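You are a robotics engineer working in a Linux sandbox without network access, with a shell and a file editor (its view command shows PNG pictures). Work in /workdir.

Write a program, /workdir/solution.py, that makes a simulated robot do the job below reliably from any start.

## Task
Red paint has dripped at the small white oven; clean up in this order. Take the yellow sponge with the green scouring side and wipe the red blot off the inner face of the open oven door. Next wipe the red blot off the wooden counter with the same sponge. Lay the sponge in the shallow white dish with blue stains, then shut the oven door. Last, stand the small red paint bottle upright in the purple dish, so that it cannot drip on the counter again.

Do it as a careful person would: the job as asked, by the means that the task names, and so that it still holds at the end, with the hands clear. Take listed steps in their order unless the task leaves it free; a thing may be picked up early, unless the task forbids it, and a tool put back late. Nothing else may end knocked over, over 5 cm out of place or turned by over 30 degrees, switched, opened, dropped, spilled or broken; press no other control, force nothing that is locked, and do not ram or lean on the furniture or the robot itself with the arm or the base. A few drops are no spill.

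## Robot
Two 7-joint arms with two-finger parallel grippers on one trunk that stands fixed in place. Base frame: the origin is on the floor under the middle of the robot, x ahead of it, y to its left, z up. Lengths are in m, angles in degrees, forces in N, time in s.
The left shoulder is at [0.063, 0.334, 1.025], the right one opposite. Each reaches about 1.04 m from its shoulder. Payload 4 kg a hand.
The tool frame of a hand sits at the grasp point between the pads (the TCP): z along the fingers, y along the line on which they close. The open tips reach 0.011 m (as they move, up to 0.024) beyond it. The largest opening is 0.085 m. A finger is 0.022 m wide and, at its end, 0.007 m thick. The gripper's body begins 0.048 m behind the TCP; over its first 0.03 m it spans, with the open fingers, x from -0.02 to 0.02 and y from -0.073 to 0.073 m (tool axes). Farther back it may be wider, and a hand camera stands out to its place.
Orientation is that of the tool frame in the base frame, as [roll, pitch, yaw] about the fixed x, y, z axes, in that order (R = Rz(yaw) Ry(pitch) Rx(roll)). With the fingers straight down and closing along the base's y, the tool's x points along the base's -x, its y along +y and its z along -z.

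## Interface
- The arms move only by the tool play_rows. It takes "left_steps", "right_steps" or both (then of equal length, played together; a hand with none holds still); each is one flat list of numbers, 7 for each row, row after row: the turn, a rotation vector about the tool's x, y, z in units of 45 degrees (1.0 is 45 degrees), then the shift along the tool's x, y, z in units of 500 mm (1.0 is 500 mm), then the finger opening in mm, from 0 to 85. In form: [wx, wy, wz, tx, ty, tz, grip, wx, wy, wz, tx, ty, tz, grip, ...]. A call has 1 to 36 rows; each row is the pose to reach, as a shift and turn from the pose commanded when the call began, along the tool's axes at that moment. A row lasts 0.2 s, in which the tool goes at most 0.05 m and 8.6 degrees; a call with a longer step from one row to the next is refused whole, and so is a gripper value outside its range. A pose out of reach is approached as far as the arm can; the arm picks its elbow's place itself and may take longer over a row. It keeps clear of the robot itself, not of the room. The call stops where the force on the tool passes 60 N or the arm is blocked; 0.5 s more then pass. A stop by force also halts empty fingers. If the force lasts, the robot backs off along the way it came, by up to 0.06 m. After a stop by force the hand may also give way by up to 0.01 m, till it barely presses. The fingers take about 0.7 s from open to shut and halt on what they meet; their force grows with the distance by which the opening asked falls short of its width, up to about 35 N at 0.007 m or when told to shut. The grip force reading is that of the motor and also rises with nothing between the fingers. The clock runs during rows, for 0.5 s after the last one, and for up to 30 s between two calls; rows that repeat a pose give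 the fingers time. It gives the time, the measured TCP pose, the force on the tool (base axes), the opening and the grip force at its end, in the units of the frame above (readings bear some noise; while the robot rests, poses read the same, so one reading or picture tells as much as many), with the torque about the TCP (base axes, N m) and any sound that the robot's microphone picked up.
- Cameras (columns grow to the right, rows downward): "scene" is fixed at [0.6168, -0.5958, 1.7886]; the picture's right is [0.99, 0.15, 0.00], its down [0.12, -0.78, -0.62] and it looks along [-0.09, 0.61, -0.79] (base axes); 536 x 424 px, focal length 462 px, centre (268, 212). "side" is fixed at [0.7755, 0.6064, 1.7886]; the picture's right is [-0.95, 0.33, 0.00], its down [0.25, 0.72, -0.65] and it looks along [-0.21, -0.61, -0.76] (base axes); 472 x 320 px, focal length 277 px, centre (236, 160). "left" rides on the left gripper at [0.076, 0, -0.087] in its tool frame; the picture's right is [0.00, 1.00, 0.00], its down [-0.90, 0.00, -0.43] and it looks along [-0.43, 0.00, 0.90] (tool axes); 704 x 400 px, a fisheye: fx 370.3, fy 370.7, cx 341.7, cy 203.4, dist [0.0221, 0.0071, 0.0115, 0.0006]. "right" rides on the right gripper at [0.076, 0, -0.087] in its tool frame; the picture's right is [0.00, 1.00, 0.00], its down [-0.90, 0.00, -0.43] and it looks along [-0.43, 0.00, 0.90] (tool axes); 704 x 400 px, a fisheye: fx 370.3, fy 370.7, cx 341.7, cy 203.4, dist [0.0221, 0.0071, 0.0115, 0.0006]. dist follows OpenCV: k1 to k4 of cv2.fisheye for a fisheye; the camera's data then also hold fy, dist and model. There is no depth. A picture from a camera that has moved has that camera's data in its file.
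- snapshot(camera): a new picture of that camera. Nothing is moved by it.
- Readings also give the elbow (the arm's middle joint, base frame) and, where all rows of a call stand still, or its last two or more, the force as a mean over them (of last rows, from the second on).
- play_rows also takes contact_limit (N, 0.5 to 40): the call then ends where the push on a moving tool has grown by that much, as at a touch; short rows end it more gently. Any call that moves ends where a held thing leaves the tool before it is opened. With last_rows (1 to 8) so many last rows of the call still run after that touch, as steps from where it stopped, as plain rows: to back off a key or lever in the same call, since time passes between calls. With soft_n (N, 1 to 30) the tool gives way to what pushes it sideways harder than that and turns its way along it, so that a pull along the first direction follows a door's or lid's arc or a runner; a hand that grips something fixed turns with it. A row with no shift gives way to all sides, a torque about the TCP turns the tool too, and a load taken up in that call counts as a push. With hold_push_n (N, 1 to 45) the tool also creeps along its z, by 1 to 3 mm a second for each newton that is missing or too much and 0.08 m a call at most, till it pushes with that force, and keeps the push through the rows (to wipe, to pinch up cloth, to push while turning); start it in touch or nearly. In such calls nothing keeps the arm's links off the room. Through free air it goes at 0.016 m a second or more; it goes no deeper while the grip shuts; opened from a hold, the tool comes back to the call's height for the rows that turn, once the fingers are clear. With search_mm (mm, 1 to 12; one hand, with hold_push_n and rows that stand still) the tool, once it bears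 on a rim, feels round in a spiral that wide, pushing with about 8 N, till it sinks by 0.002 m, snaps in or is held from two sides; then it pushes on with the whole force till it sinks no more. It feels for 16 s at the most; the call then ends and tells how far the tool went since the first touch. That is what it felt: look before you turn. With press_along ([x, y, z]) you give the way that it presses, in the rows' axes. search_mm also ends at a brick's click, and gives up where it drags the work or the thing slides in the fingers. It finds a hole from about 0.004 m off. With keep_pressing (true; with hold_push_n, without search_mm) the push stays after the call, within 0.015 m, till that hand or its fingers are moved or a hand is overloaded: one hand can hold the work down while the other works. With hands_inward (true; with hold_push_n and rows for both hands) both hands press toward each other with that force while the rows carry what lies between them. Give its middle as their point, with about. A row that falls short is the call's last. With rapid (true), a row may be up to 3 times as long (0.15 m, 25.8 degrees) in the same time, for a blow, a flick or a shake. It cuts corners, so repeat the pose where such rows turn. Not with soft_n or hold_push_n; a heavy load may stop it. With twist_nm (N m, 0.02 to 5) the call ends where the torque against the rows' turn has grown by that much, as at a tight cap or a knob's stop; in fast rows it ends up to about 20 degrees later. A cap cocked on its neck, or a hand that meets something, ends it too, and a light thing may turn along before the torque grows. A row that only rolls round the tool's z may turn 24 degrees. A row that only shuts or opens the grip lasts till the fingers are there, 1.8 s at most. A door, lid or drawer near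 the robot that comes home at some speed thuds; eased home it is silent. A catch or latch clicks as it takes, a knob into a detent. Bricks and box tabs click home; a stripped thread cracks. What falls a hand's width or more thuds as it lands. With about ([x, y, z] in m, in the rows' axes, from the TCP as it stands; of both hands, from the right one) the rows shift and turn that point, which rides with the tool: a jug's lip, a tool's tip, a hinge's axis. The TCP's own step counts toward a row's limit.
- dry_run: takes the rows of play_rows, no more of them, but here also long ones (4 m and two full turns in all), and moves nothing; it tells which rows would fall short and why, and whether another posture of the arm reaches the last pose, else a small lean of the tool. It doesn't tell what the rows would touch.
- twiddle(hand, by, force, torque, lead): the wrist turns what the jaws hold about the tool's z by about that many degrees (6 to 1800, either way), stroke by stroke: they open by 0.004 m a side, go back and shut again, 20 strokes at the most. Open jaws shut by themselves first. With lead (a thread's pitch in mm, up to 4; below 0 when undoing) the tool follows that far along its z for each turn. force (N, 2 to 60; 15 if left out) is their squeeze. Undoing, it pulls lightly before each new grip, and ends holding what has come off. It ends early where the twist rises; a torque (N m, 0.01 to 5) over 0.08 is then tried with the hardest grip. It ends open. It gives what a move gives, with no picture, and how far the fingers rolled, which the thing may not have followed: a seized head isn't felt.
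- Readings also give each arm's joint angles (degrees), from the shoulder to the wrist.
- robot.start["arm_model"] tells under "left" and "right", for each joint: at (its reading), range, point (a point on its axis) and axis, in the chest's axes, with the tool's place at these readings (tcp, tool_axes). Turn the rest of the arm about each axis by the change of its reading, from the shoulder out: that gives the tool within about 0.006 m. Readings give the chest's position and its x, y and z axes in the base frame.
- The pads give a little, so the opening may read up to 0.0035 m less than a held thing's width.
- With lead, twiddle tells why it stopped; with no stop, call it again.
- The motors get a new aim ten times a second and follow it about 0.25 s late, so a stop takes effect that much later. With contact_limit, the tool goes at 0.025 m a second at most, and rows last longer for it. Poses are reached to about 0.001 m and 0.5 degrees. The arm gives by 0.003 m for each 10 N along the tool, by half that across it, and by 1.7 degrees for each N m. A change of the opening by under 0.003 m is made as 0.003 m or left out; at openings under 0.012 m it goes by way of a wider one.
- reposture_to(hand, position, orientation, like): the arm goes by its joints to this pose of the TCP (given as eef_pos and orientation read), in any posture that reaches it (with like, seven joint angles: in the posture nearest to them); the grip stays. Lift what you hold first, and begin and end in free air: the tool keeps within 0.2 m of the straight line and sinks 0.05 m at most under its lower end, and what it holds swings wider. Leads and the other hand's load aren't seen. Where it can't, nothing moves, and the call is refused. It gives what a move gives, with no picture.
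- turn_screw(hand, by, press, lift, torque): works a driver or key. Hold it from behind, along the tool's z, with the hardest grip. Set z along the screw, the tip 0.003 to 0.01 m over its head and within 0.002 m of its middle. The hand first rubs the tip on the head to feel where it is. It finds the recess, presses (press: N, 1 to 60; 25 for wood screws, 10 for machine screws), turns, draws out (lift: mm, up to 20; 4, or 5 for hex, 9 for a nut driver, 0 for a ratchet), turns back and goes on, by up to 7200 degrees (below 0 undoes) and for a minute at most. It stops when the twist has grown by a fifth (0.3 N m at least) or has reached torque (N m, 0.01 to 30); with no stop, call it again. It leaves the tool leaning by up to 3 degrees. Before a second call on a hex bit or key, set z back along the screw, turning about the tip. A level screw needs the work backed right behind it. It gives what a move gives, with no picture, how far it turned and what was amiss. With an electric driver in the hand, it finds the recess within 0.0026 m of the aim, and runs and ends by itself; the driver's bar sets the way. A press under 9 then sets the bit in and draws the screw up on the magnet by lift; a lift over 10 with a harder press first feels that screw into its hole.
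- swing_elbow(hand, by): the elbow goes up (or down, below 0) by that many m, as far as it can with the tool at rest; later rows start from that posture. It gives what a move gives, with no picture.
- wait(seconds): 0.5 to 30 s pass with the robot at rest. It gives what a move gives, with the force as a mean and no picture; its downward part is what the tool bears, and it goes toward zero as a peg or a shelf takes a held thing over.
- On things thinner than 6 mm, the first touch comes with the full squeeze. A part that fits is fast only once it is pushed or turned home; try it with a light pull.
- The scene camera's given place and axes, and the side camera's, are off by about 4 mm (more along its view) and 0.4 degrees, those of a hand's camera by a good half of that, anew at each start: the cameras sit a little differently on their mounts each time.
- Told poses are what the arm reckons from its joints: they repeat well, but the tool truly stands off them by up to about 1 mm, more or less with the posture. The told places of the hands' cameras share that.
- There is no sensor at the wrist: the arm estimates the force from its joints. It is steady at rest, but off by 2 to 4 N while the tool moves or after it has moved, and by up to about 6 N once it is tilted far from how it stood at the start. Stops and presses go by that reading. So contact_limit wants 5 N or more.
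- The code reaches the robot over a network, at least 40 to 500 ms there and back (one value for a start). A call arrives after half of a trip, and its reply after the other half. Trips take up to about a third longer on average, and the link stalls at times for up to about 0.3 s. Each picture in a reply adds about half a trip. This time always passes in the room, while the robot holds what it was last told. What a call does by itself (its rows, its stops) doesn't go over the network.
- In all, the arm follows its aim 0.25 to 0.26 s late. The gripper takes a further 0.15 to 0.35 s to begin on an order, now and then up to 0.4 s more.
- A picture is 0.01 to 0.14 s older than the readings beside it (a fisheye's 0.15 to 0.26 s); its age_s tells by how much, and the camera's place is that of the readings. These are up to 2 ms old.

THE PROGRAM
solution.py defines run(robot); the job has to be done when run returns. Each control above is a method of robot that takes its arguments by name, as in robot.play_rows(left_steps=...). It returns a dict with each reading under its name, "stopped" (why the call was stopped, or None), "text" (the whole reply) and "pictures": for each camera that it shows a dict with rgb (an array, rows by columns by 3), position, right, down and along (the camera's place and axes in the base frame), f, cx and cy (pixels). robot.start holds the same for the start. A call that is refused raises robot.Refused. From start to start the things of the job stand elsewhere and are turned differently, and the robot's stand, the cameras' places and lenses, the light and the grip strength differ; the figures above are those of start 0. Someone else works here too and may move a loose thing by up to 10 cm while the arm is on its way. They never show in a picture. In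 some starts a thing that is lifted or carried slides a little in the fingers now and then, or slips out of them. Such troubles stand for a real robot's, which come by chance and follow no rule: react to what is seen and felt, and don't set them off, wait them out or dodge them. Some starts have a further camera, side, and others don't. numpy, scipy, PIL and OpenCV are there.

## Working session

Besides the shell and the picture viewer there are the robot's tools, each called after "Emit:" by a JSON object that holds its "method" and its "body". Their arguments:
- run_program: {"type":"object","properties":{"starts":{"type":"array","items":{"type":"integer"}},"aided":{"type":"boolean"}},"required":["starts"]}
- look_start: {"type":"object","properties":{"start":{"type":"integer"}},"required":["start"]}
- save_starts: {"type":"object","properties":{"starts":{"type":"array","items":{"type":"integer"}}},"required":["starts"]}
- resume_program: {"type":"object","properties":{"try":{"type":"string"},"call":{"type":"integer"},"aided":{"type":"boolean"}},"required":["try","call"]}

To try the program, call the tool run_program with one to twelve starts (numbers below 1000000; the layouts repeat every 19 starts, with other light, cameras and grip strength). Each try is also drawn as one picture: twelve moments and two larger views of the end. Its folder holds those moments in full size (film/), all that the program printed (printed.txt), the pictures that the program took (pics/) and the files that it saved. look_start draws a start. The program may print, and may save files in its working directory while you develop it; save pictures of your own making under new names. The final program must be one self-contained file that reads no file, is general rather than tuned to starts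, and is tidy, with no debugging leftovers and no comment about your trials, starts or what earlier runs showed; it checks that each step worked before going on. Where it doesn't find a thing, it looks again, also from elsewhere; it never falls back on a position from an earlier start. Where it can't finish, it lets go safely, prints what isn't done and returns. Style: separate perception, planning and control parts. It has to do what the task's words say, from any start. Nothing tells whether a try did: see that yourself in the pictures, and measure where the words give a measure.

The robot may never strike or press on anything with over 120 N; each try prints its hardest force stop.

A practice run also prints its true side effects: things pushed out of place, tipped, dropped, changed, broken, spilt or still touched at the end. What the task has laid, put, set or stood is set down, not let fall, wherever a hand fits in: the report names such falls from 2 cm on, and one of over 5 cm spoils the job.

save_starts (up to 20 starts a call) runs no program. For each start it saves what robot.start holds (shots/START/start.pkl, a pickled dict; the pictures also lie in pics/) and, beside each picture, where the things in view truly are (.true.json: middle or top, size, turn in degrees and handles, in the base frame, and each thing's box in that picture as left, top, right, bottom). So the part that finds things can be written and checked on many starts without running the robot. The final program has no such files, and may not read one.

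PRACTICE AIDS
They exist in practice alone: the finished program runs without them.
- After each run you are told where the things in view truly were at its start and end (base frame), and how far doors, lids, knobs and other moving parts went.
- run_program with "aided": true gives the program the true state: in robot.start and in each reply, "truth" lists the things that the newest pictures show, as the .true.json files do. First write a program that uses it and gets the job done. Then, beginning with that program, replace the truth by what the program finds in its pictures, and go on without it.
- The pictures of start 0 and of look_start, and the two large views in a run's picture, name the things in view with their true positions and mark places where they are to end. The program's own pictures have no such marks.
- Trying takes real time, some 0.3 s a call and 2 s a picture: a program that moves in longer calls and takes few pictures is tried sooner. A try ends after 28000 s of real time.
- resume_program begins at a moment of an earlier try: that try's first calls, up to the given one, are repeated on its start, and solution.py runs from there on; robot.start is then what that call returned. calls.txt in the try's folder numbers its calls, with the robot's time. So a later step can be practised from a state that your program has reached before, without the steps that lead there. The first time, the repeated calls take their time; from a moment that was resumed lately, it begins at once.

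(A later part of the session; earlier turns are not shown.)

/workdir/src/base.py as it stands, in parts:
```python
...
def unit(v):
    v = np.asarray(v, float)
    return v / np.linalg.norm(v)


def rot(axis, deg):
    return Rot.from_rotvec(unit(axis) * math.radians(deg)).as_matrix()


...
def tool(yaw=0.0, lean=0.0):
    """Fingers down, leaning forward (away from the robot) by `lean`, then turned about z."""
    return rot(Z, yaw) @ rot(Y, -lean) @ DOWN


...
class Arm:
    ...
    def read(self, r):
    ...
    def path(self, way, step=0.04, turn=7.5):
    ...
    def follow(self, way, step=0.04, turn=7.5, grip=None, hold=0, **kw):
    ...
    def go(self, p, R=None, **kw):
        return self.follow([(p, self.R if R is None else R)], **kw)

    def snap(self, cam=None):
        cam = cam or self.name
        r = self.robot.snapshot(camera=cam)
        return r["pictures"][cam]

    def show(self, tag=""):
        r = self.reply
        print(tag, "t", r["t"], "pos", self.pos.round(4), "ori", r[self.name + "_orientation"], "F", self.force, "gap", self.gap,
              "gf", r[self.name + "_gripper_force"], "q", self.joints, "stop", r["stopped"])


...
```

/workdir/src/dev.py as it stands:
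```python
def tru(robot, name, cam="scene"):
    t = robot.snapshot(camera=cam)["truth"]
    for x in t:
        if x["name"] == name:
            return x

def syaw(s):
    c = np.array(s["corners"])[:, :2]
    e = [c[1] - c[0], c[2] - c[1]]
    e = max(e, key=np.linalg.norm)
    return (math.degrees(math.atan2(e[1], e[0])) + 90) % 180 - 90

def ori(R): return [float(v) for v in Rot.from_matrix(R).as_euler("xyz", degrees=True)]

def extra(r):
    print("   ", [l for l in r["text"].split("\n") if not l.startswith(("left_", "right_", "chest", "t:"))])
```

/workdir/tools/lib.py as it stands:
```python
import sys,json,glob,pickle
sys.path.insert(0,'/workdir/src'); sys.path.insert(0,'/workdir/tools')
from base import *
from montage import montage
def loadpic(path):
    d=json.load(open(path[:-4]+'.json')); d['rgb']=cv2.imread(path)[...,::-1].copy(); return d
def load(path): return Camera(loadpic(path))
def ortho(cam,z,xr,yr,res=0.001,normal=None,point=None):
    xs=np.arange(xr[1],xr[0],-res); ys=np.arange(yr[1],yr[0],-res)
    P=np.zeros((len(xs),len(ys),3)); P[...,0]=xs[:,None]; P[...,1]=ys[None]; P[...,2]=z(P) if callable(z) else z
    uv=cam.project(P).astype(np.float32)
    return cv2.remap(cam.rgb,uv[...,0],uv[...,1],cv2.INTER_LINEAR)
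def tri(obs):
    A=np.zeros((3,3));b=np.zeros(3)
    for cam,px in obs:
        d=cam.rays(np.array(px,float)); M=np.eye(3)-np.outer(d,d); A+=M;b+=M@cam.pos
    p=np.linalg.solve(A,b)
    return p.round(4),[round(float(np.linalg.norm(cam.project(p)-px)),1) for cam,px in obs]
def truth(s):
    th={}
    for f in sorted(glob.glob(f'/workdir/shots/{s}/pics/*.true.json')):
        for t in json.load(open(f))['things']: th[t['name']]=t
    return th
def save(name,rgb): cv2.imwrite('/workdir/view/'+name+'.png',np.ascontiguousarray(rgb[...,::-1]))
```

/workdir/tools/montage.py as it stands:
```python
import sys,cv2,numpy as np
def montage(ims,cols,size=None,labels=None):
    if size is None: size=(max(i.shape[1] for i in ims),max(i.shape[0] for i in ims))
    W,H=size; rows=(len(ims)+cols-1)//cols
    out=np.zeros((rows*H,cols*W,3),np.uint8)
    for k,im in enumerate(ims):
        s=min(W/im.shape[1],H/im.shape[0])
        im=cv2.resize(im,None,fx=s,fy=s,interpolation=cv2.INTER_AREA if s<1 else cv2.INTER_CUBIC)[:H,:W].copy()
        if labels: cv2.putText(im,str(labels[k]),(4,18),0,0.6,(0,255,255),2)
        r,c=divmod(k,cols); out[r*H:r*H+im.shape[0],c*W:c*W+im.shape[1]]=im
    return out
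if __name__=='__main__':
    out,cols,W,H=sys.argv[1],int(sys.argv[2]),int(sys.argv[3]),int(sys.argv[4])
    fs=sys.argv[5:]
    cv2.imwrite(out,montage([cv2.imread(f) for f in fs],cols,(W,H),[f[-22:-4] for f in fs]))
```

View /workdir/view/a.png

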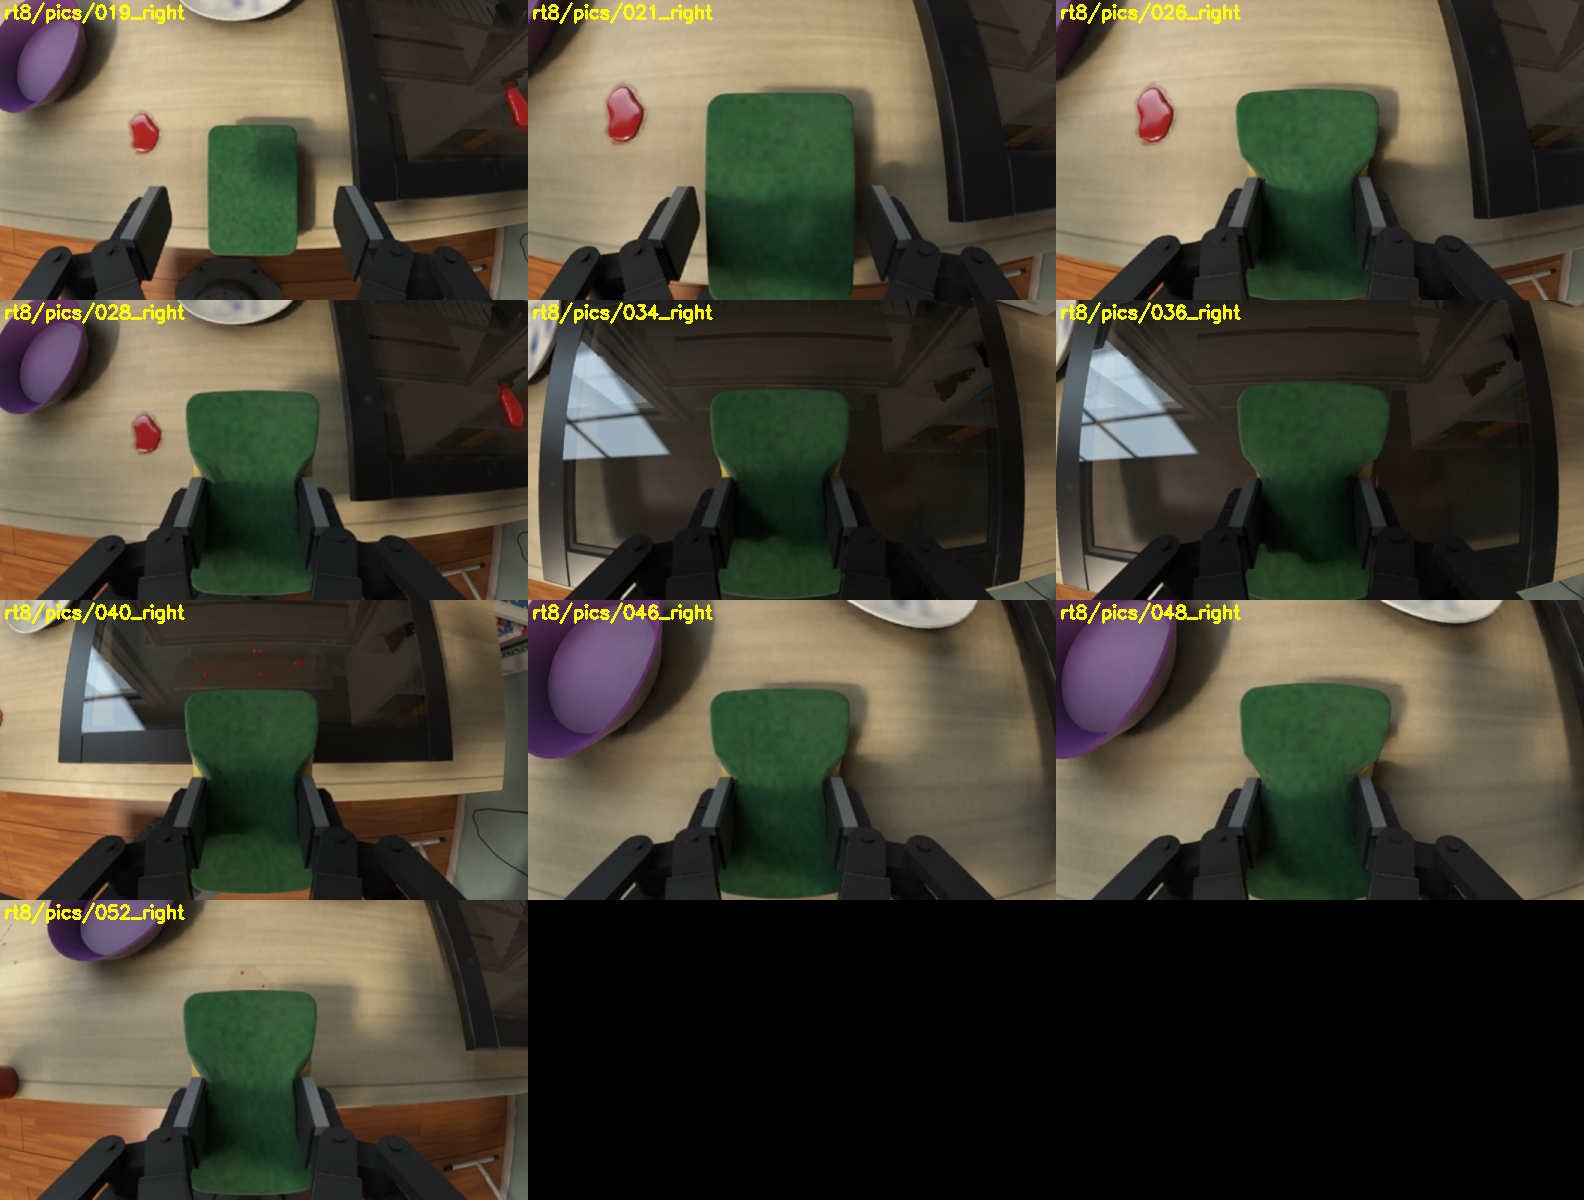

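```bash
cd /workdir; python3 - <<'E'
import sys; sys.path.insert(0,'tools')
from lib import *
a=load('runs/005_start8/pics/040_right.png').rgb[20:140,200:480]
b=load('runs/005_start8/pics/052_right.png').rgb[20:140,200:480]
a=np.clip(a*2.0,0,255).astype(np.uint8)
save('a',montage([a,b],1,(1120,480)))
E
ls runs/005_start8/film
```

```text
00_0s.png
01_7s.png
02_17s.png
03_29s.png
04_34s.png
05_38s.png
06_43s.png
07_48s.png
08_50s.png
09_62s.png
10_64s.png
11_64s.png
```

View /workdir/view/a.png

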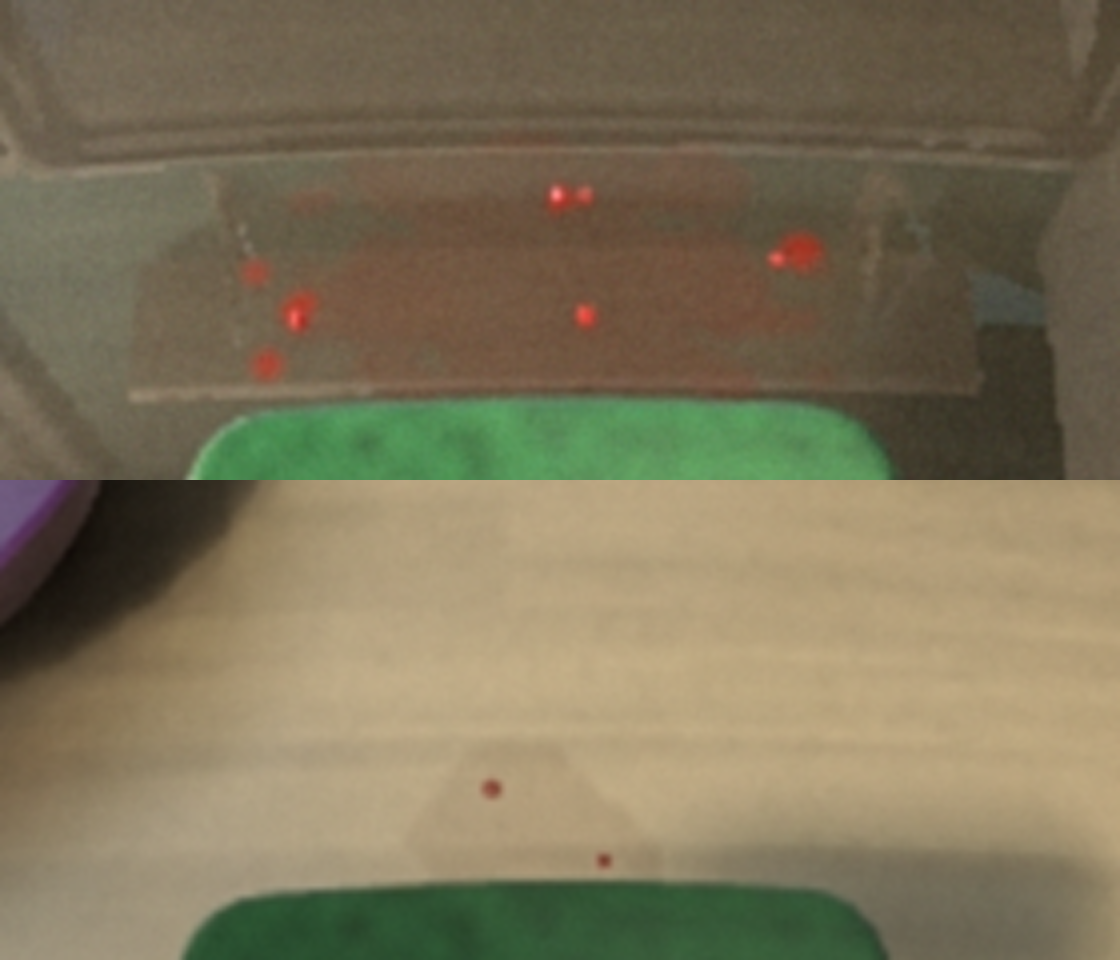

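```bash
cd /workdir; sed -n 12,32p runs/005_start8/calls.txt | tr '\n' ';'; cat > src/e3.py <<'E'
def wipe(A, p, R, normal, back):
  for k in range(4):
    A.go(p + normal * 0.02, R)
    r = A.go(p - normal * 0.015, R, step=0.004, contact_limit=6); A.show("touch")
    u = unit(np.cross(Y, normal))
    p0 = A.pos.copy() - normal * 0.003
    way = [(p0 + Y * 0.03, R), (p0 - Y * 0.03, R), (p0 + Y * 0.03, R), (p0 - Y * 0.03, R), (p0, R)]
    r = A.follow(way, step=0.01, hold_push_n=7, press_along=[float(v) for v in R.T @ -normal]); A.show("wiped")
    A.go(A.pos + Z * 0.04)
    A.go(p - X * back + Z * 0.07, hold=1); A.snap()

def run(robot):
    st = robot.start if "right_eef_pos" in robot.start else robot.wait(seconds=0.5)
    robot.start = st
    A = Arm(robot, "right"); A.grip = 40
    c = np.array([0.563, -0.115, 0.916])
    R = tool(0, 30)
    tipc = np.array([c[0] + 0.002, c[1], 0.918])
    tcp = tipc - R[:, 2] * 0.0215
    off = tcp - np.array([c[0], c[1], 0.9])
    T = rot(Y, 7.3)
    n = T @ Z
    blot = np.array([0.626, -0.361, 0.947])
    A.go(blot + T @ off + Z * 0.07 - X * 0.105, T @ R, hold=1); A.snap()
    wipe(A, blot + T @ off, T @ R, n, 0.105)
    print(tru(robot, "sponge"))
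    blot = np.array([0.608, -0.02, 0.9])
    A.go(blot + off + Z * 0.11 - X * 0.105, R)
    A.go(blot + off + Z * 0.07 - X * 0.105, R, hold=1); A.snap()
    wipe(A, blot + off, R, Z, 0.105)
    print(tru(robot, "sponge"))
E
cat src/base.py src/dev.py src/e3.py > solution.py
```

```text
12 27.2 s play_rows;13 29.1 s play_rows;14 29.2 s snapshot;15 31.2 s play_rows;16 31.4 s snapshot;17 32.9 s play_rows;18 34.3 s play_rows;19 35.8 s play_rows;20 36.0 s snapshot;21 37.3 s play_rows;22 37.5 s snapshot;23 37.7 s snapshot;24 39.8 s play_rows;25 40.7 s play_rows;26 43.2 s play_rows;27 43.3 s snapshot;28 47.1 s play_rows;29 47.2 s snapshot;30 48.4 s play_rows;31 49.6 s play_rows;32 49.8 s snapshot;
```

Emit:
{"method": "resume_program", "body": {"try": "005_start8", "call": 21, "aided": true}}

```text
start 8: the program ran to its end; ended at 151 s after 55 calls; force stops 0; side effects: sponge is still touched; picture: runs/006_start8/film.png
truly, at the start (base frame, m): sponge middle [0.564, -0.165, 0.916]; mixing dish middle [0.77, -0.1, 0.91], turned 0.0 degrees; clay oven door middle [0.667, -0.361, 0.938], turned to 82.7 degrees (shut 0.0, open 88.0); separated paint bottle middle [0.527, 0.232, 0.949], turned -172.0 degrees; bead sorting dish middle [0.694, 0.106, 0.918], turned -178.0 degrees
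truly, at the end (base frame, m): sponge middle [0.507, -0.02, 0.979]; mixing dish middle [0.77, -0.1, 0.91], turned 0.0 degrees; clay oven door middle [0.667, -0.361, 0.938], turned to 82.7 degrees (shut 0.0, open 88.0); separated paint bottle middle [0.527, 0.232, 0.949], turned -172.0 degrees; bead sorting dish middle [0.694, 0.106, 0.918], turned -178.0 degrees; sealed bead barrel middle [0.61, 0.36, 0.95], turned 0.0 degrees; lump of clay middle [0.579, 0.478, 0.914]; clay scale tare button middle [0.864, -0.055, 0.919], slid to -0.0 (shut 0.0, open 0.002); lump of clay middle [0.672, 0.477, 0.916]; bead tumbler start key middle [0.85, 0.22, 1.012], slid to -0.0 (shut 0.0, open 0.003); separated paint bottle middle [0.6, 0.67, 0.949], turned -90.0 degrees
truly, parts that move: clay oven door turns from 0 (shut) to 88 (open) degrees: 82.7 at the start, 82.7 to 82.7 on the way, 82.7 at the end; clay scale tare button slides from 0 (shut) to 2 (open) mm: -0 at the start, -0 to -0 on the way, -0 at the end; bead tumbler start key slides from 0 (shut) to 3 (open) mm: -0 at the start, -0 to -0 on the way, -0 at the end; gift bows drawer slides from 0 (shut) to 350 (open) mm: 0 at the start, 0 to 0 on the way, 0 at the end; clay oven temperature dial turns from 0 (shut) to 270 (open) degrees: -0 at the start, -0 to -0 on the way, -0 at the end; clay oven timer dial turns from 0 (shut) to 270 (open) degrees: -0 at the start, -0 to -0 on the way, -0 at the end; bead tumbler front roller turns from 0 (shut) to 360 (open) degrees: 0 at the start, 0 to 0 on the way, 0 at the end
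the commanded pose now lies on the row's line, as far along as the tool got
wiped t 90.3 pos [ 0.6223 -0.3646  0.9847] ori [179.8, -23.0, -0.6] F [ 0.7 -5.6  7. ] gap 0.042 gf 7.5 q [-0.5, 22.7, 5.5, 94.4, -5.8, 40.2, 8.2] stop None
{'name': 'sponge', 'centre': [0.526, -0.361, 1.027], 'corners': [[0.571, -0.331, 1.033], [0.482, -0.329, 1.021], [0.482, -0.392, 1.021], [0.571, -0.39, 1.034]], 'top_z': 1.048}
touch t 102.6 pos [ 0.5994 -0.0194  0.9405] ori [-179.9, -30.5, -0.2] F [-1.1 -0.7  1. ] gap 0.0415 gf 5.7 q [36.5, 33.1, -3.8, 89.8, 35.4, 37.9, -64.1] stop stopped in row 8 (right hand): the force on the tool changed by as much as was asked; the commanded pose now lies on the row's line, as far along as the tool got
wiped t 108.2 pos [ 0.6004 -0.0237  0.9328] ori [179.9, -30.0, -0.4] F [-0.5 -6.1  6.9] gap 0.042 gf 7.8 q [36.8, 33.6, -2.6, 90.2, 34.3, 37.2, -63.3] stop None
touch t 115.7 pos [ 0.5994 -0.0196  0.9412] ori [179.8, -30.2, 0.0] F [-1.2 -0.7  1.4] gap 0.0413 gf 5.8 q [37.7, 33.1, -2.0, 89.3, 33.1, 38.2, -62.1] stop stopped in row 7 (right hand): the force on the tool changed by as much as was asked; the commanded pose now lies on the row's line, as far along as the tool got
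wiped t 121.4 pos [ 0.601  -0.0234  0.9329] ori [179.7, -30.0, 0.1] F [ 0.9 -4.8  6.5] gap 0.042 gf 8.0 q [37.9, 33.6, -0.7, 90.1, 32.5, 36.7, -61.4] stop None
touch t 129.1 pos [ 0.5993 -0.0194  0.9407] ori [-179.8, -30.2, -0.1] F [-1.2 -1.   2.3] gap 0.0413 gf 5.6 q [38.7, 32.9, -0.1, 89.8, 31.5, 37.1, -60.8] stop stopped in row 7 (right hand): the force on the tool changed by as much as was asked; the commanded pose now lies on the row's line, as far along as the tool got
wiped t 134.7 pos [ 0.6003 -0.0236  0.9325] ori [179.7, -30.3, -0.3] F [-1.3 -6.1  7.1] gap 0.042 gf 8.0 q [39.6, 33.5, 1.6, 90.5, 31.3, 35.9, -61.1] stop None
touch t 141.1 pos [ 0.6    -0.0186  0.9398] ori [-179.8, -30.9, -0.1] F [-0.7  0.4  1.5] gap 0.0415 gf 6.0 q [40.6, 32.9, 2.4, 90.3, 30.7, 35.8, -60.8] stop stopped in row 8 (right hand): the force on the tool changed by as much as was asked; the commanded pose now lies on the row's line, as far along as the tool got
wiped t 146.9 pos [ 0.6009 -0.0224  0.9327] ori [179.7, -30.0, 0.0] F [ 0.6 -6.2  6.3] gap 0.042 gf 7.9 q [40.3, 33.6, 2.8, 90.0, 29.3, 36.0, -59.2] stop None
{'name': 'sponge', 'centre': [0.507, -0.021, 0.979], 'corners': [[0.551, 0.01, 0.99], [0.463, 0.011, 0.968], [0.464, -0.053, 0.968], [0.55, -0.052, 0.967]], 'top_z': 0.998}
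```

```bash
cd /workdir; python3 - <<'E'
import sys; sys.path.insert(0,'tools')
from lib import *
fs=sorted(glob.glob('runs/006_start8/pics/*right.png'))[-10:]
ims=[load(f).rgb[0:130,200:480] for f in fs]
ims=[np.clip(a*2.0,0,255).astype(np.uint8) if i<5 else a for i,a in enumerate(ims)]
ims=[ims[i//2+5*(i%2)] for i in range(10)]
save('a',montage(ims,2,(700,325)))
E
```

```text
(no output)
```

View /workdir/view/a.png

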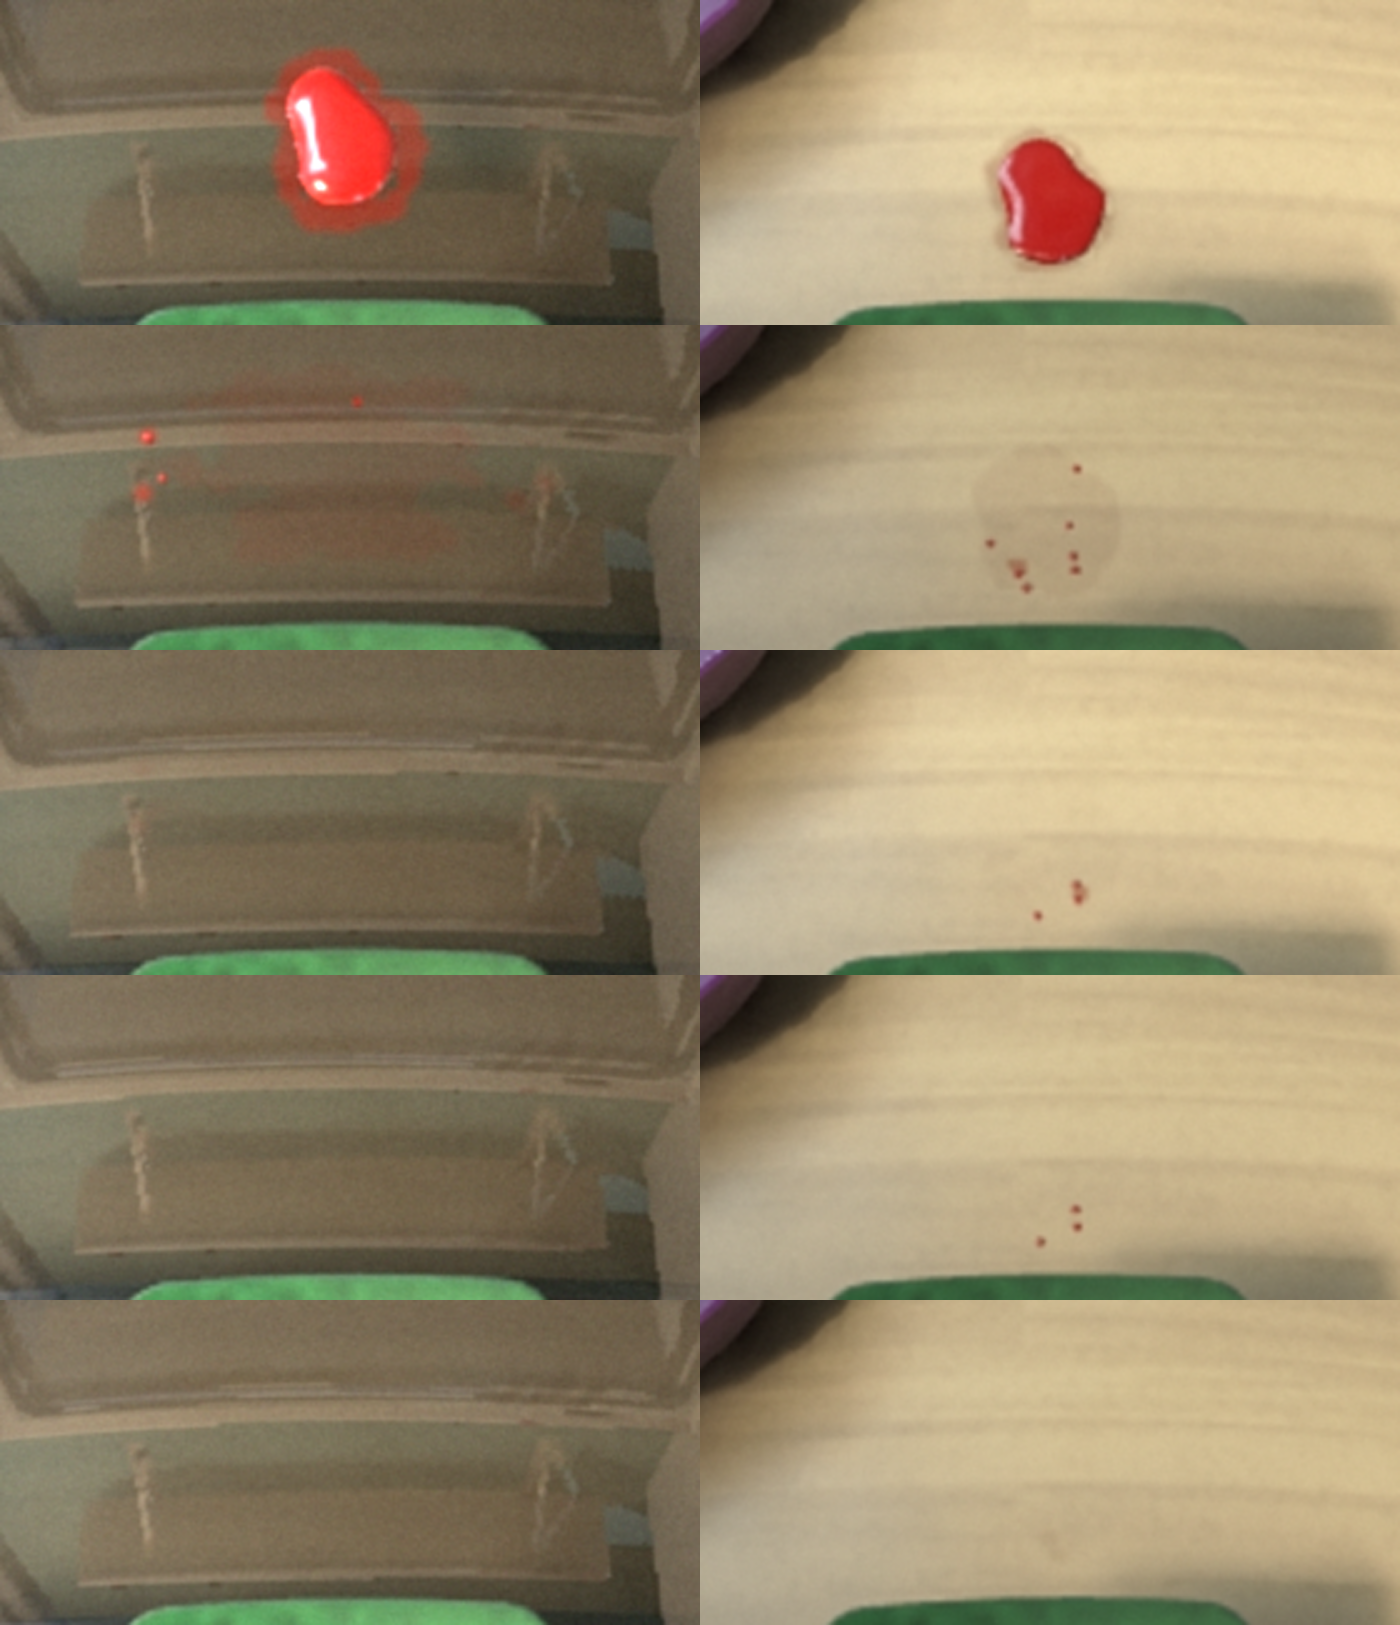

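```bash
cd /workdir; tail -2 runs/006_start8/calls.txt; cat > src/e4.py <<'E'
def run(robot):
    st = robot.start if "right_eef_pos" in robot.start else robot.wait(seconds=0.5)
    robot.start = st
    A = Arm(robot, "right"); A.grip = 40
    L = Arm(robot, "left")
    R = tool(0, 30)
    off = np.array([0.002, 0, 0.018]) - R[:, 2] * 0.0215
    T = rot(Z, 10)
    dish = np.array([0.77, -0.1, 0.907])
    A.go(dish + T @ off + Z * 0.08 - X * 0.11, T @ R, hold=1); A.snap()
    A.go(dish + T @ off + Z * 0.04, T @ R); A.show()
    A.go(dish + T @ off - Z * 0.005, T @ R, step=0.004, contact_limit=5); A.show("touch")
    A.go(A.pos, A.R, grip=70, hold=4); A.show()
    A.go(A.pos + Z * 0.08 - X * 0.04); A.snap(); print(tru(robot, "sponge"))
    R = tool(-20, 45)
    piv = np.array([0.787, -0.361 + 0.174 - 0.02, 0.922])
    def tcp(phi, r=0.218):
        a = math.radians(phi)
        return piv + r * np.array([-math.sin(a), 0, math.cos(a)]) - R @ np.array([0.011, 0, 0.024])
    p = tcp(89)
    A.go(p - X * 0.05 + Z * 0.1, R, grip=0); A.show(); A.snap()
    A.go(p - X * 0.05, R); A.show()
    A.go(p, R, step=0.01); A.show(); A.snap()
    last = 89
    for phi in (80, 60, 40, 20, 10, 6, 3, 1.5, 0.5, -0.5):
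        A.follow([(tcp(a), R) for a in np.linspace(last, phi, max(2, int((last - phi) / 3) + 1))[1:]], hold=2); last = phi
        t = tru(robot, "clay oven door", "right")
        print(phi, A.force, A.joints, t and t["now"]); extra(A.reply)
    A.go(A.pos - X * 0.1, step=0.02); A.snap(); print(tru(robot, "clay oven door"))
    A.go([0.52, -0.3, 1.2], tool(0, 40), grip=85); A.show(); A.snap()
    # bottle
    b = np.array([0.527, 0.232, 0.9])
    R = tool(-20, 30)
    L.go(b + Z * 0.2 - X * 0.03, R, grip=60); L.show(); L.snap()
    g = b + Z * 0.06 - R[:, 2] * 0.01
    L.go(g - R[:, 2] * 0.07, R); L.snap()
    L.go(g, R, step=0.015); L.snap()
    for gr in (34, 30, 26):
        L.go(g, R, grip=gr, hold=3); L.show(gr)
    L.go(g + Z * 0.06); L.snap()
    d = np.array([0.694, 0.106, 0.907]) - b
    L.go(g + d + Z * 0.055); L.show(); L.snap()
    L.go(g + d - Z * 0.01, step=0.004, contact_limit=5); L.show("touch"); print(L.pos - g)
    L.go(L.pos, grip=60, hold=4)
    L.go(L.pos - R[:, 2] * 0.09); L.snap()
E
cat src/base.py src/dev.py src/e4.py > solution.py
```

```text
75 150.3 s snapshot
76 150.5 s snapshot
```

Emit:
{"method": "resume_program", "body": {"try": "006_start8", "call": 74, "aided": true}}

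```text
start 8: the program ran to its end; ended at 211 s after 55 calls; force stops 0; side effects: none; picture: runs/007_start8/film.png
truly, at the start (base frame, m): sponge middle [0.564, -0.165, 0.916]; mixing dish middle [0.77, -0.1, 0.91], turned 0.0 degrees; clay oven door middle [0.667, -0.361, 0.938], turned to 82.7 degrees (shut 0.0, open 88.0); separated paint bottle middle [0.527, 0.232, 0.949], turned -172.0 degrees; bead sorting dish middle [0.694, 0.106, 0.918], turned -178.0 degrees
truly, at the end (base frame, m): sponge middle [0.772, -0.1, 0.923]; mixing dish middle [0.77, -0.1, 0.91], turned 0.0 degrees; clay oven door middle [0.787, -0.361, 1.043], turned to -0.0 degrees (shut 0.0, open 88.0); separated paint bottle middle [0.694, 0.106, 0.953], turned -172.0 degrees; bead sorting dish middle [0.694, 0.106, 0.918], turned -178.0 degrees; bead tumbler start key middle [0.85, 0.22, 1.012], slid to -0.0 (shut 0.0, open 0.003); sealed bead barrel middle [0.61, 0.36, 0.95], turned 0.0 degrees; bead tumbler middle [0.88, 0.293, 0.955], turned -90.0 degrees; bead tumbler front roller middle [0.846, 0.33, 0.94], turned to 0.0 degrees (shut 0.0, open 360.0); clay scale tare button middle [0.864, -0.055, 0.919], slid to -0.0 (shut 0.0, open 0.002); bead tumbler rear roller middle [0.914, 0.33, 0.94], turned to 0.0 degrees (shut 0.0, open 360.0); clay scale middle [0.95, 0.0, 0.909], turned -90.0 degrees; lump of clay middle [0.672, 0.477, 0.916]; lump of clay middle [0.579, 0.478, 0.914]; clay oven temperature dial middle [0.773, -0.582, 1.092], turned to -0.0 degrees (shut 0.0, open 270.0); clay star middle [0.924, -0.374, 1.169], turned 40.0 degrees
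truly, parts that move: clay oven door turns from 0 (shut) to 88 (open) degrees: 82.7 at the start, -0 to 82.7 on the way, -0 at the end; clay scale tare button slides from 0 (shut) to 2 (open) mm: -0 at the start, -0 to -0 on the way, -0 at the end; bead tumbler start key slides from 0 (shut) to 3 (open) mm: -0 at the start, -0 to -0 on the way, -0 at the end; clay oven temperature dial turns from 0 (shut) to 270 (open) degrees: -0 at the start, -0 to -0 on the way, -0 at the end; clay oven timer dial turns from 0 (shut) to 270 (open) degrees: -0 at the start, -0 to -0 on the way, -0 at the end; gift bows drawer slides from 0 (shut) to 350 (open) mm: 0 at the start, 0 to 0 on the way, 0 at the end; bead tumbler front roller turns from 0 (shut) to 360 (open) degrees: 0 at the start, 0 to 0 on the way, 0 at the end; bead tumbler rear roller turns from 0 (shut) to 360 (open) degrees: 0 at the start, 0 to 0 on the way, 0 at the end
.2, 23.6, 27.0, 78.5, 24.1, 47.4, -52.8] 18.1
    ["right joints allow a turn about the tool's z of: [180.0, -250.0]"]
10 [-0.6 -0.7 -1.7] [38.8, 27.9, 25.4, 70.1, 20.7, 49.6, -48.6] 7.8
    ["right joints allow a turn about the tool's z of: [170.0, -240.0]"]
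6 [-0.6  0.3 -1.7] [36.5, 29.9, 24.3, 65.9, 18.8, 51.5, -46.3] -0.0
    ["right joints allow a turn about the tool's z of: [170.0, -240.0]", 'heard: click']
3 [-0.4 -1.  -2. ] [35.5, 31.2, 23.9, 63.9, 18.2, 51.4, -45.3] -0.0
    ["right joints allow a turn about the tool's z of: [170.0, -240.0]"]
1.5 [-4.8 -0.9  0. ] [34.7, 32.2, 23.6, 61.5, 17.5, 53.1, -44.8] -0.0
    ["right joints allow a turn about the tool's z of: [170.0, -240.0]"]
0.5 [-14.7  -1.1   1.6] [34.6, 32.5, 23.5, 61.0, 17.3, 53.6, -44.6] -0.0
    ["right joints allow a turn about the tool's z of: [170.0, -240.0]"]
-0.5 [-32.9  -1.9   4.4] [34.2, 32.7, 23.3, 60.4, 17.0, 54.1, -44.4] -0.0
    ["right joints allow a turn about the tool's z of: [160.0, -240.0]"]
{'name': 'clay oven door', 'centre': [0.787, -0.361, 1.043], 'handles': [[0.743, -0.358, 1.138]], 'moves': 'turns', 'axis': [0.0, -1.0, 0.0], 'pivot': [0.787, -0.4, 0.922], 'now': -0.0, 'shut_open': [0.0, 88.0]}
 t 189.5 pos [ 0.5201 -0.2996  1.2006] ori [180.0, -40.1, 0.1] F [ 0.3  0.3 -1.2] gap 0.0852 gf 0.1 q [38.3, -8.9, 26.4, 98.7, 14.1, 50.3, -15.9] stop None
 t 191.4 pos [0.4969 0.2315 1.0995] ori [-179.9, -30.1, -20.1] F [-0.1  0.1  0.3] gap 0.0605 gf 0.1 q [3.4, -1.2, -5.1, 105.6, -8.0, 46.3, 15.6] stop None
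34 t 196.3 pos [0.5221 0.2334 0.9689] ori [-180.0, -29.8, -20.0] F [ 1.  -0.6 -0.7] gap 0.0348 gf 1.2 q [3.4, 11.0, -5.0, 118.7, -13.4, 21.6, 23.2] stop None
30 t 197.8 pos [0.5225 0.2346 0.9692] ori [180.0, -30.3, -20.0] F [ 0.1 -1.1  0.1] gap 0.0341 gf 16.7 q [2.6, 10.8, -5.5, 119.2, -14.4, 20.9, 24.3] stop None
26 t 199.2 pos [0.5223 0.2338 0.9691] ori [-180.0, -29.8, -20.0] F [ 0.9 -0.9  2. ] gap 0.0336 gf 27.3 q [3.3, 10.9, -5.0, 118.8, -13.5, 21.6, 23.3] stop None
 t 202.5 pos [0.6904 0.1077 1.0302] ori [-180.0, -29.8, -20.0] F [-0.1  0.7 -0.7] gap 0.0336 gf 27.2 q [18.6, 30.4, -0.8, 76.0, 0.0, 43.8, 0.8] stop None
touch t 207.0 pos [0.6891 0.1083 0.9729] ori [-180.0, -29.8, -20.0] F [ 0.7 -0.7  0.7] gap 0.0336 gf 27.2 q [18.6, 33.1, -0.9, 82.5, 0.2, 34.7, 0.7] stop stopped in row 17 (left hand): the force on the tool changed by as much as was asked; the commanded pose now lies on the row's line, as far along as the tool got
[ 0.16679846 -0.1254101   0.00423975]
```

```bash
cd /workdir; grep -v "^    \[" runs/007_start8/printed.txt | cut -c1-200 | head -12; python3 tools/montage.py view/a.png 3 528 300 $(ls runs/007_start8/pics/*right.png | sort | tail -16 | sed -n '1,4p;8p;15,16p') $(ls runs/007_start8/pics/*left.png | sort | tail -6 | sed -n '1,3p;5,6p')
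```

```text
 t 153.9 pos [ 0.7608 -0.1013  0.984 ] ori [-179.9, -30.0, 10.1] F [-0.3 -0.5 -1.2] gap 0.0413 gf 4.5 q [16.7, 42.4, -6.9, 63.5, 13.9, 45.3, -17.7] stop None
touch t 157.2 pos [ 0.7618 -0.1011  0.946 ] ori [-179.9, -30.5, 10.1] F [ 0.5 -0.4  1.3] gap 0.0413 gf 5.6 q [17.1, 44.1, -5.8, 67.7, 14.5, 39.0, -19.0] stop stopped in row 12 (right hand): the force 
 t 159.5 pos [ 0.7615 -0.1012  0.9457] ori [-179.9, -30.5, 10.1] F [ 0.4 -0.1 -0.9] gap 0.0703 gf 0.1 q [17.1, 44.0, -5.8, 67.8, 14.5, 39.0, -19.1] stop None
{'name': 'sponge', 'centre': [0.772, -0.1, 0.923], 'corners': [[0.81, -0.061, 0.913], [0.722, -0.079, 0.933], [0.733, -0.138, 0.933], [0.822, -0.12, 0.913]], 'top_z': 0.941}
 t 163.5 pos [ 0.4958 -0.1999  1.0362] ori [-179.7, -44.6, -20.2] F [ 1.7  1.7 -1.2] gap 0.0 gf 29.2 q [82.7, 8.7, 47.4, 119.9, 51.6, 39.2, -94.1] stop None
 t 165.0 pos [ 0.4966 -0.1992  0.9347] ori [179.6, -45.3, -19.7] F [ 1.2 -0.5 -0.5] gap 0.0 gf 29.7 q [83.2, 27.5, 55.5, 129.5, 65.0, 15.6, -117.1] stop None
 t 166.7 pos [ 0.5454 -0.1979  0.9345] ori [179.6, -45.1, -19.6] F [-0.6 -0.7 -1.4] gap 0.0 gf 29.3 q [72.0, 29.4, 48.7, 122.6, 60.6, 15.0, -109.2] stop None
80 [-0.9  0.2 -3.1] [68.4, 22.7, 42.8, 119.5, 55.2, 23.0, -100.1] 75.4
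60 [-1.4  1.3 -4.3] [61.5, 16.5, 35.6, 108.9, 44.1, 34.3, -81.9] 57.1
40 [-1.   0.6 -1.9] [53.5, 17.2, 31.4, 95.6, 34.5, 40.8, -66.2] 38.1
20 [-1.4 -1.3 -2. ] [43.2, 23.6, 27.0, 78.5, 24.1, 47.4, -52.8] 18.1
10 [-0.6 -0.7 -1.7] [38.8, 27.9, 25.4, 70.1, 20.7, 49.6, -48.6] 7.8
```

View /workdir/view/a.png

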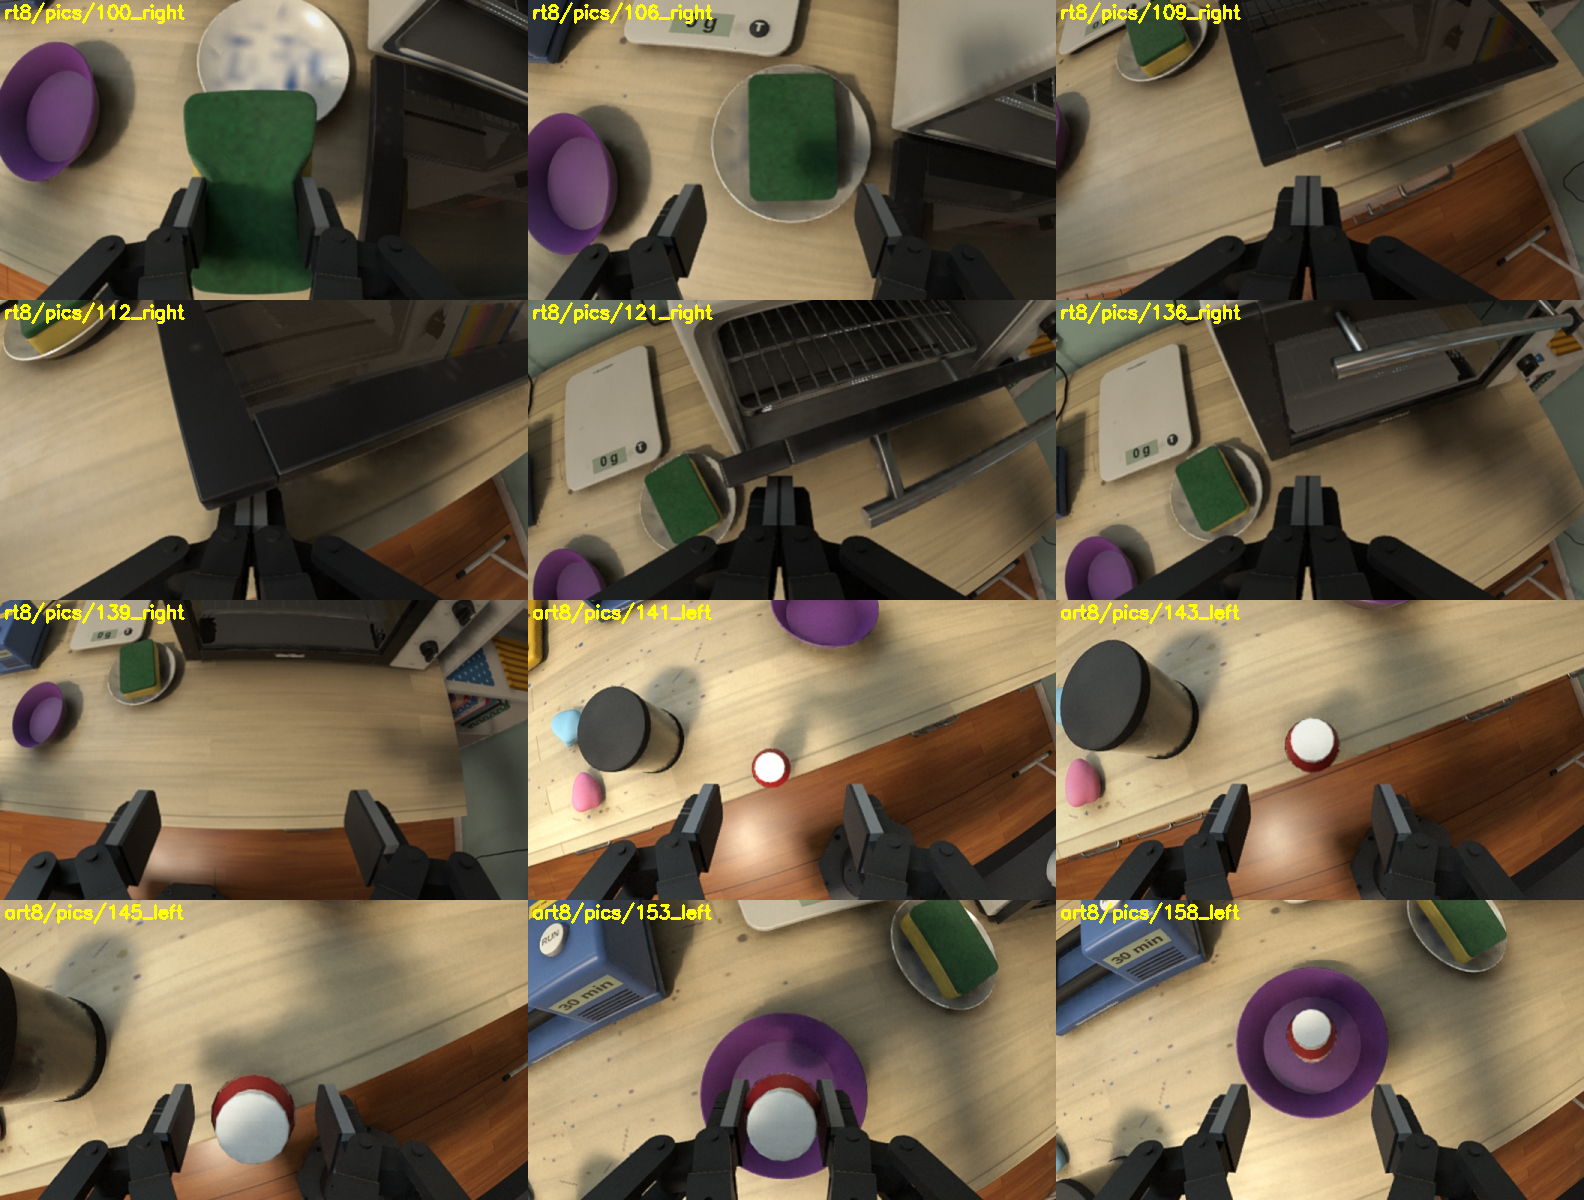

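```bash
cd /workdir; cat > src/e5.py <<'E'
def run(robot):
    A = Arm(robot, "right"); L = Arm(robot, "left")
    data = []
    T = {t["name"]: t for t in robot.start["truth"]}
    def grab(tag, cam):
        r = robot.snapshot(camera=cam)
        data.append(dict(tag=tag, cam=cam, pic=r["pictures"][cam], truth=r["truth"], left=(L.pos, L.R, L.gap), right=(A.pos, A.R, A.gap)))
    for arm, p, like in ((L, [0.58, 0.28, 1.2], [5, 15, 0, 70, 0, 65, 0]), (A, [0.58, -0.18, 1.2], [20, 15, 0, 70, 0, 65, -20])):
        r = robot.reposture_to(hand=arm.name, position=p, orientation=ori(tool(0, 32)), like=like)
        arm.read(r)
    grab("survey", "left"); grab("survey", "right"); grab("survey", "scene")
    s = np.array(T["sponge"]["centre"]); b = np.array(T["separated paint bottle"]["centre"])
    A.go([s[0] - 0.06, s[1] + 0.01, 1.06], tool(0, 30), hold=1); grab("sponge", "right")
    L.go([b[0] - 0.07, b[1], 1.09], tool(0, 30), hold=1); grab("bottle", "left")
    pickle.dump(data, open("data.pkl", "wb"))
E
cat src/base.py src/dev.py src/e5.py > solution.py
```

```text
(no output)
```

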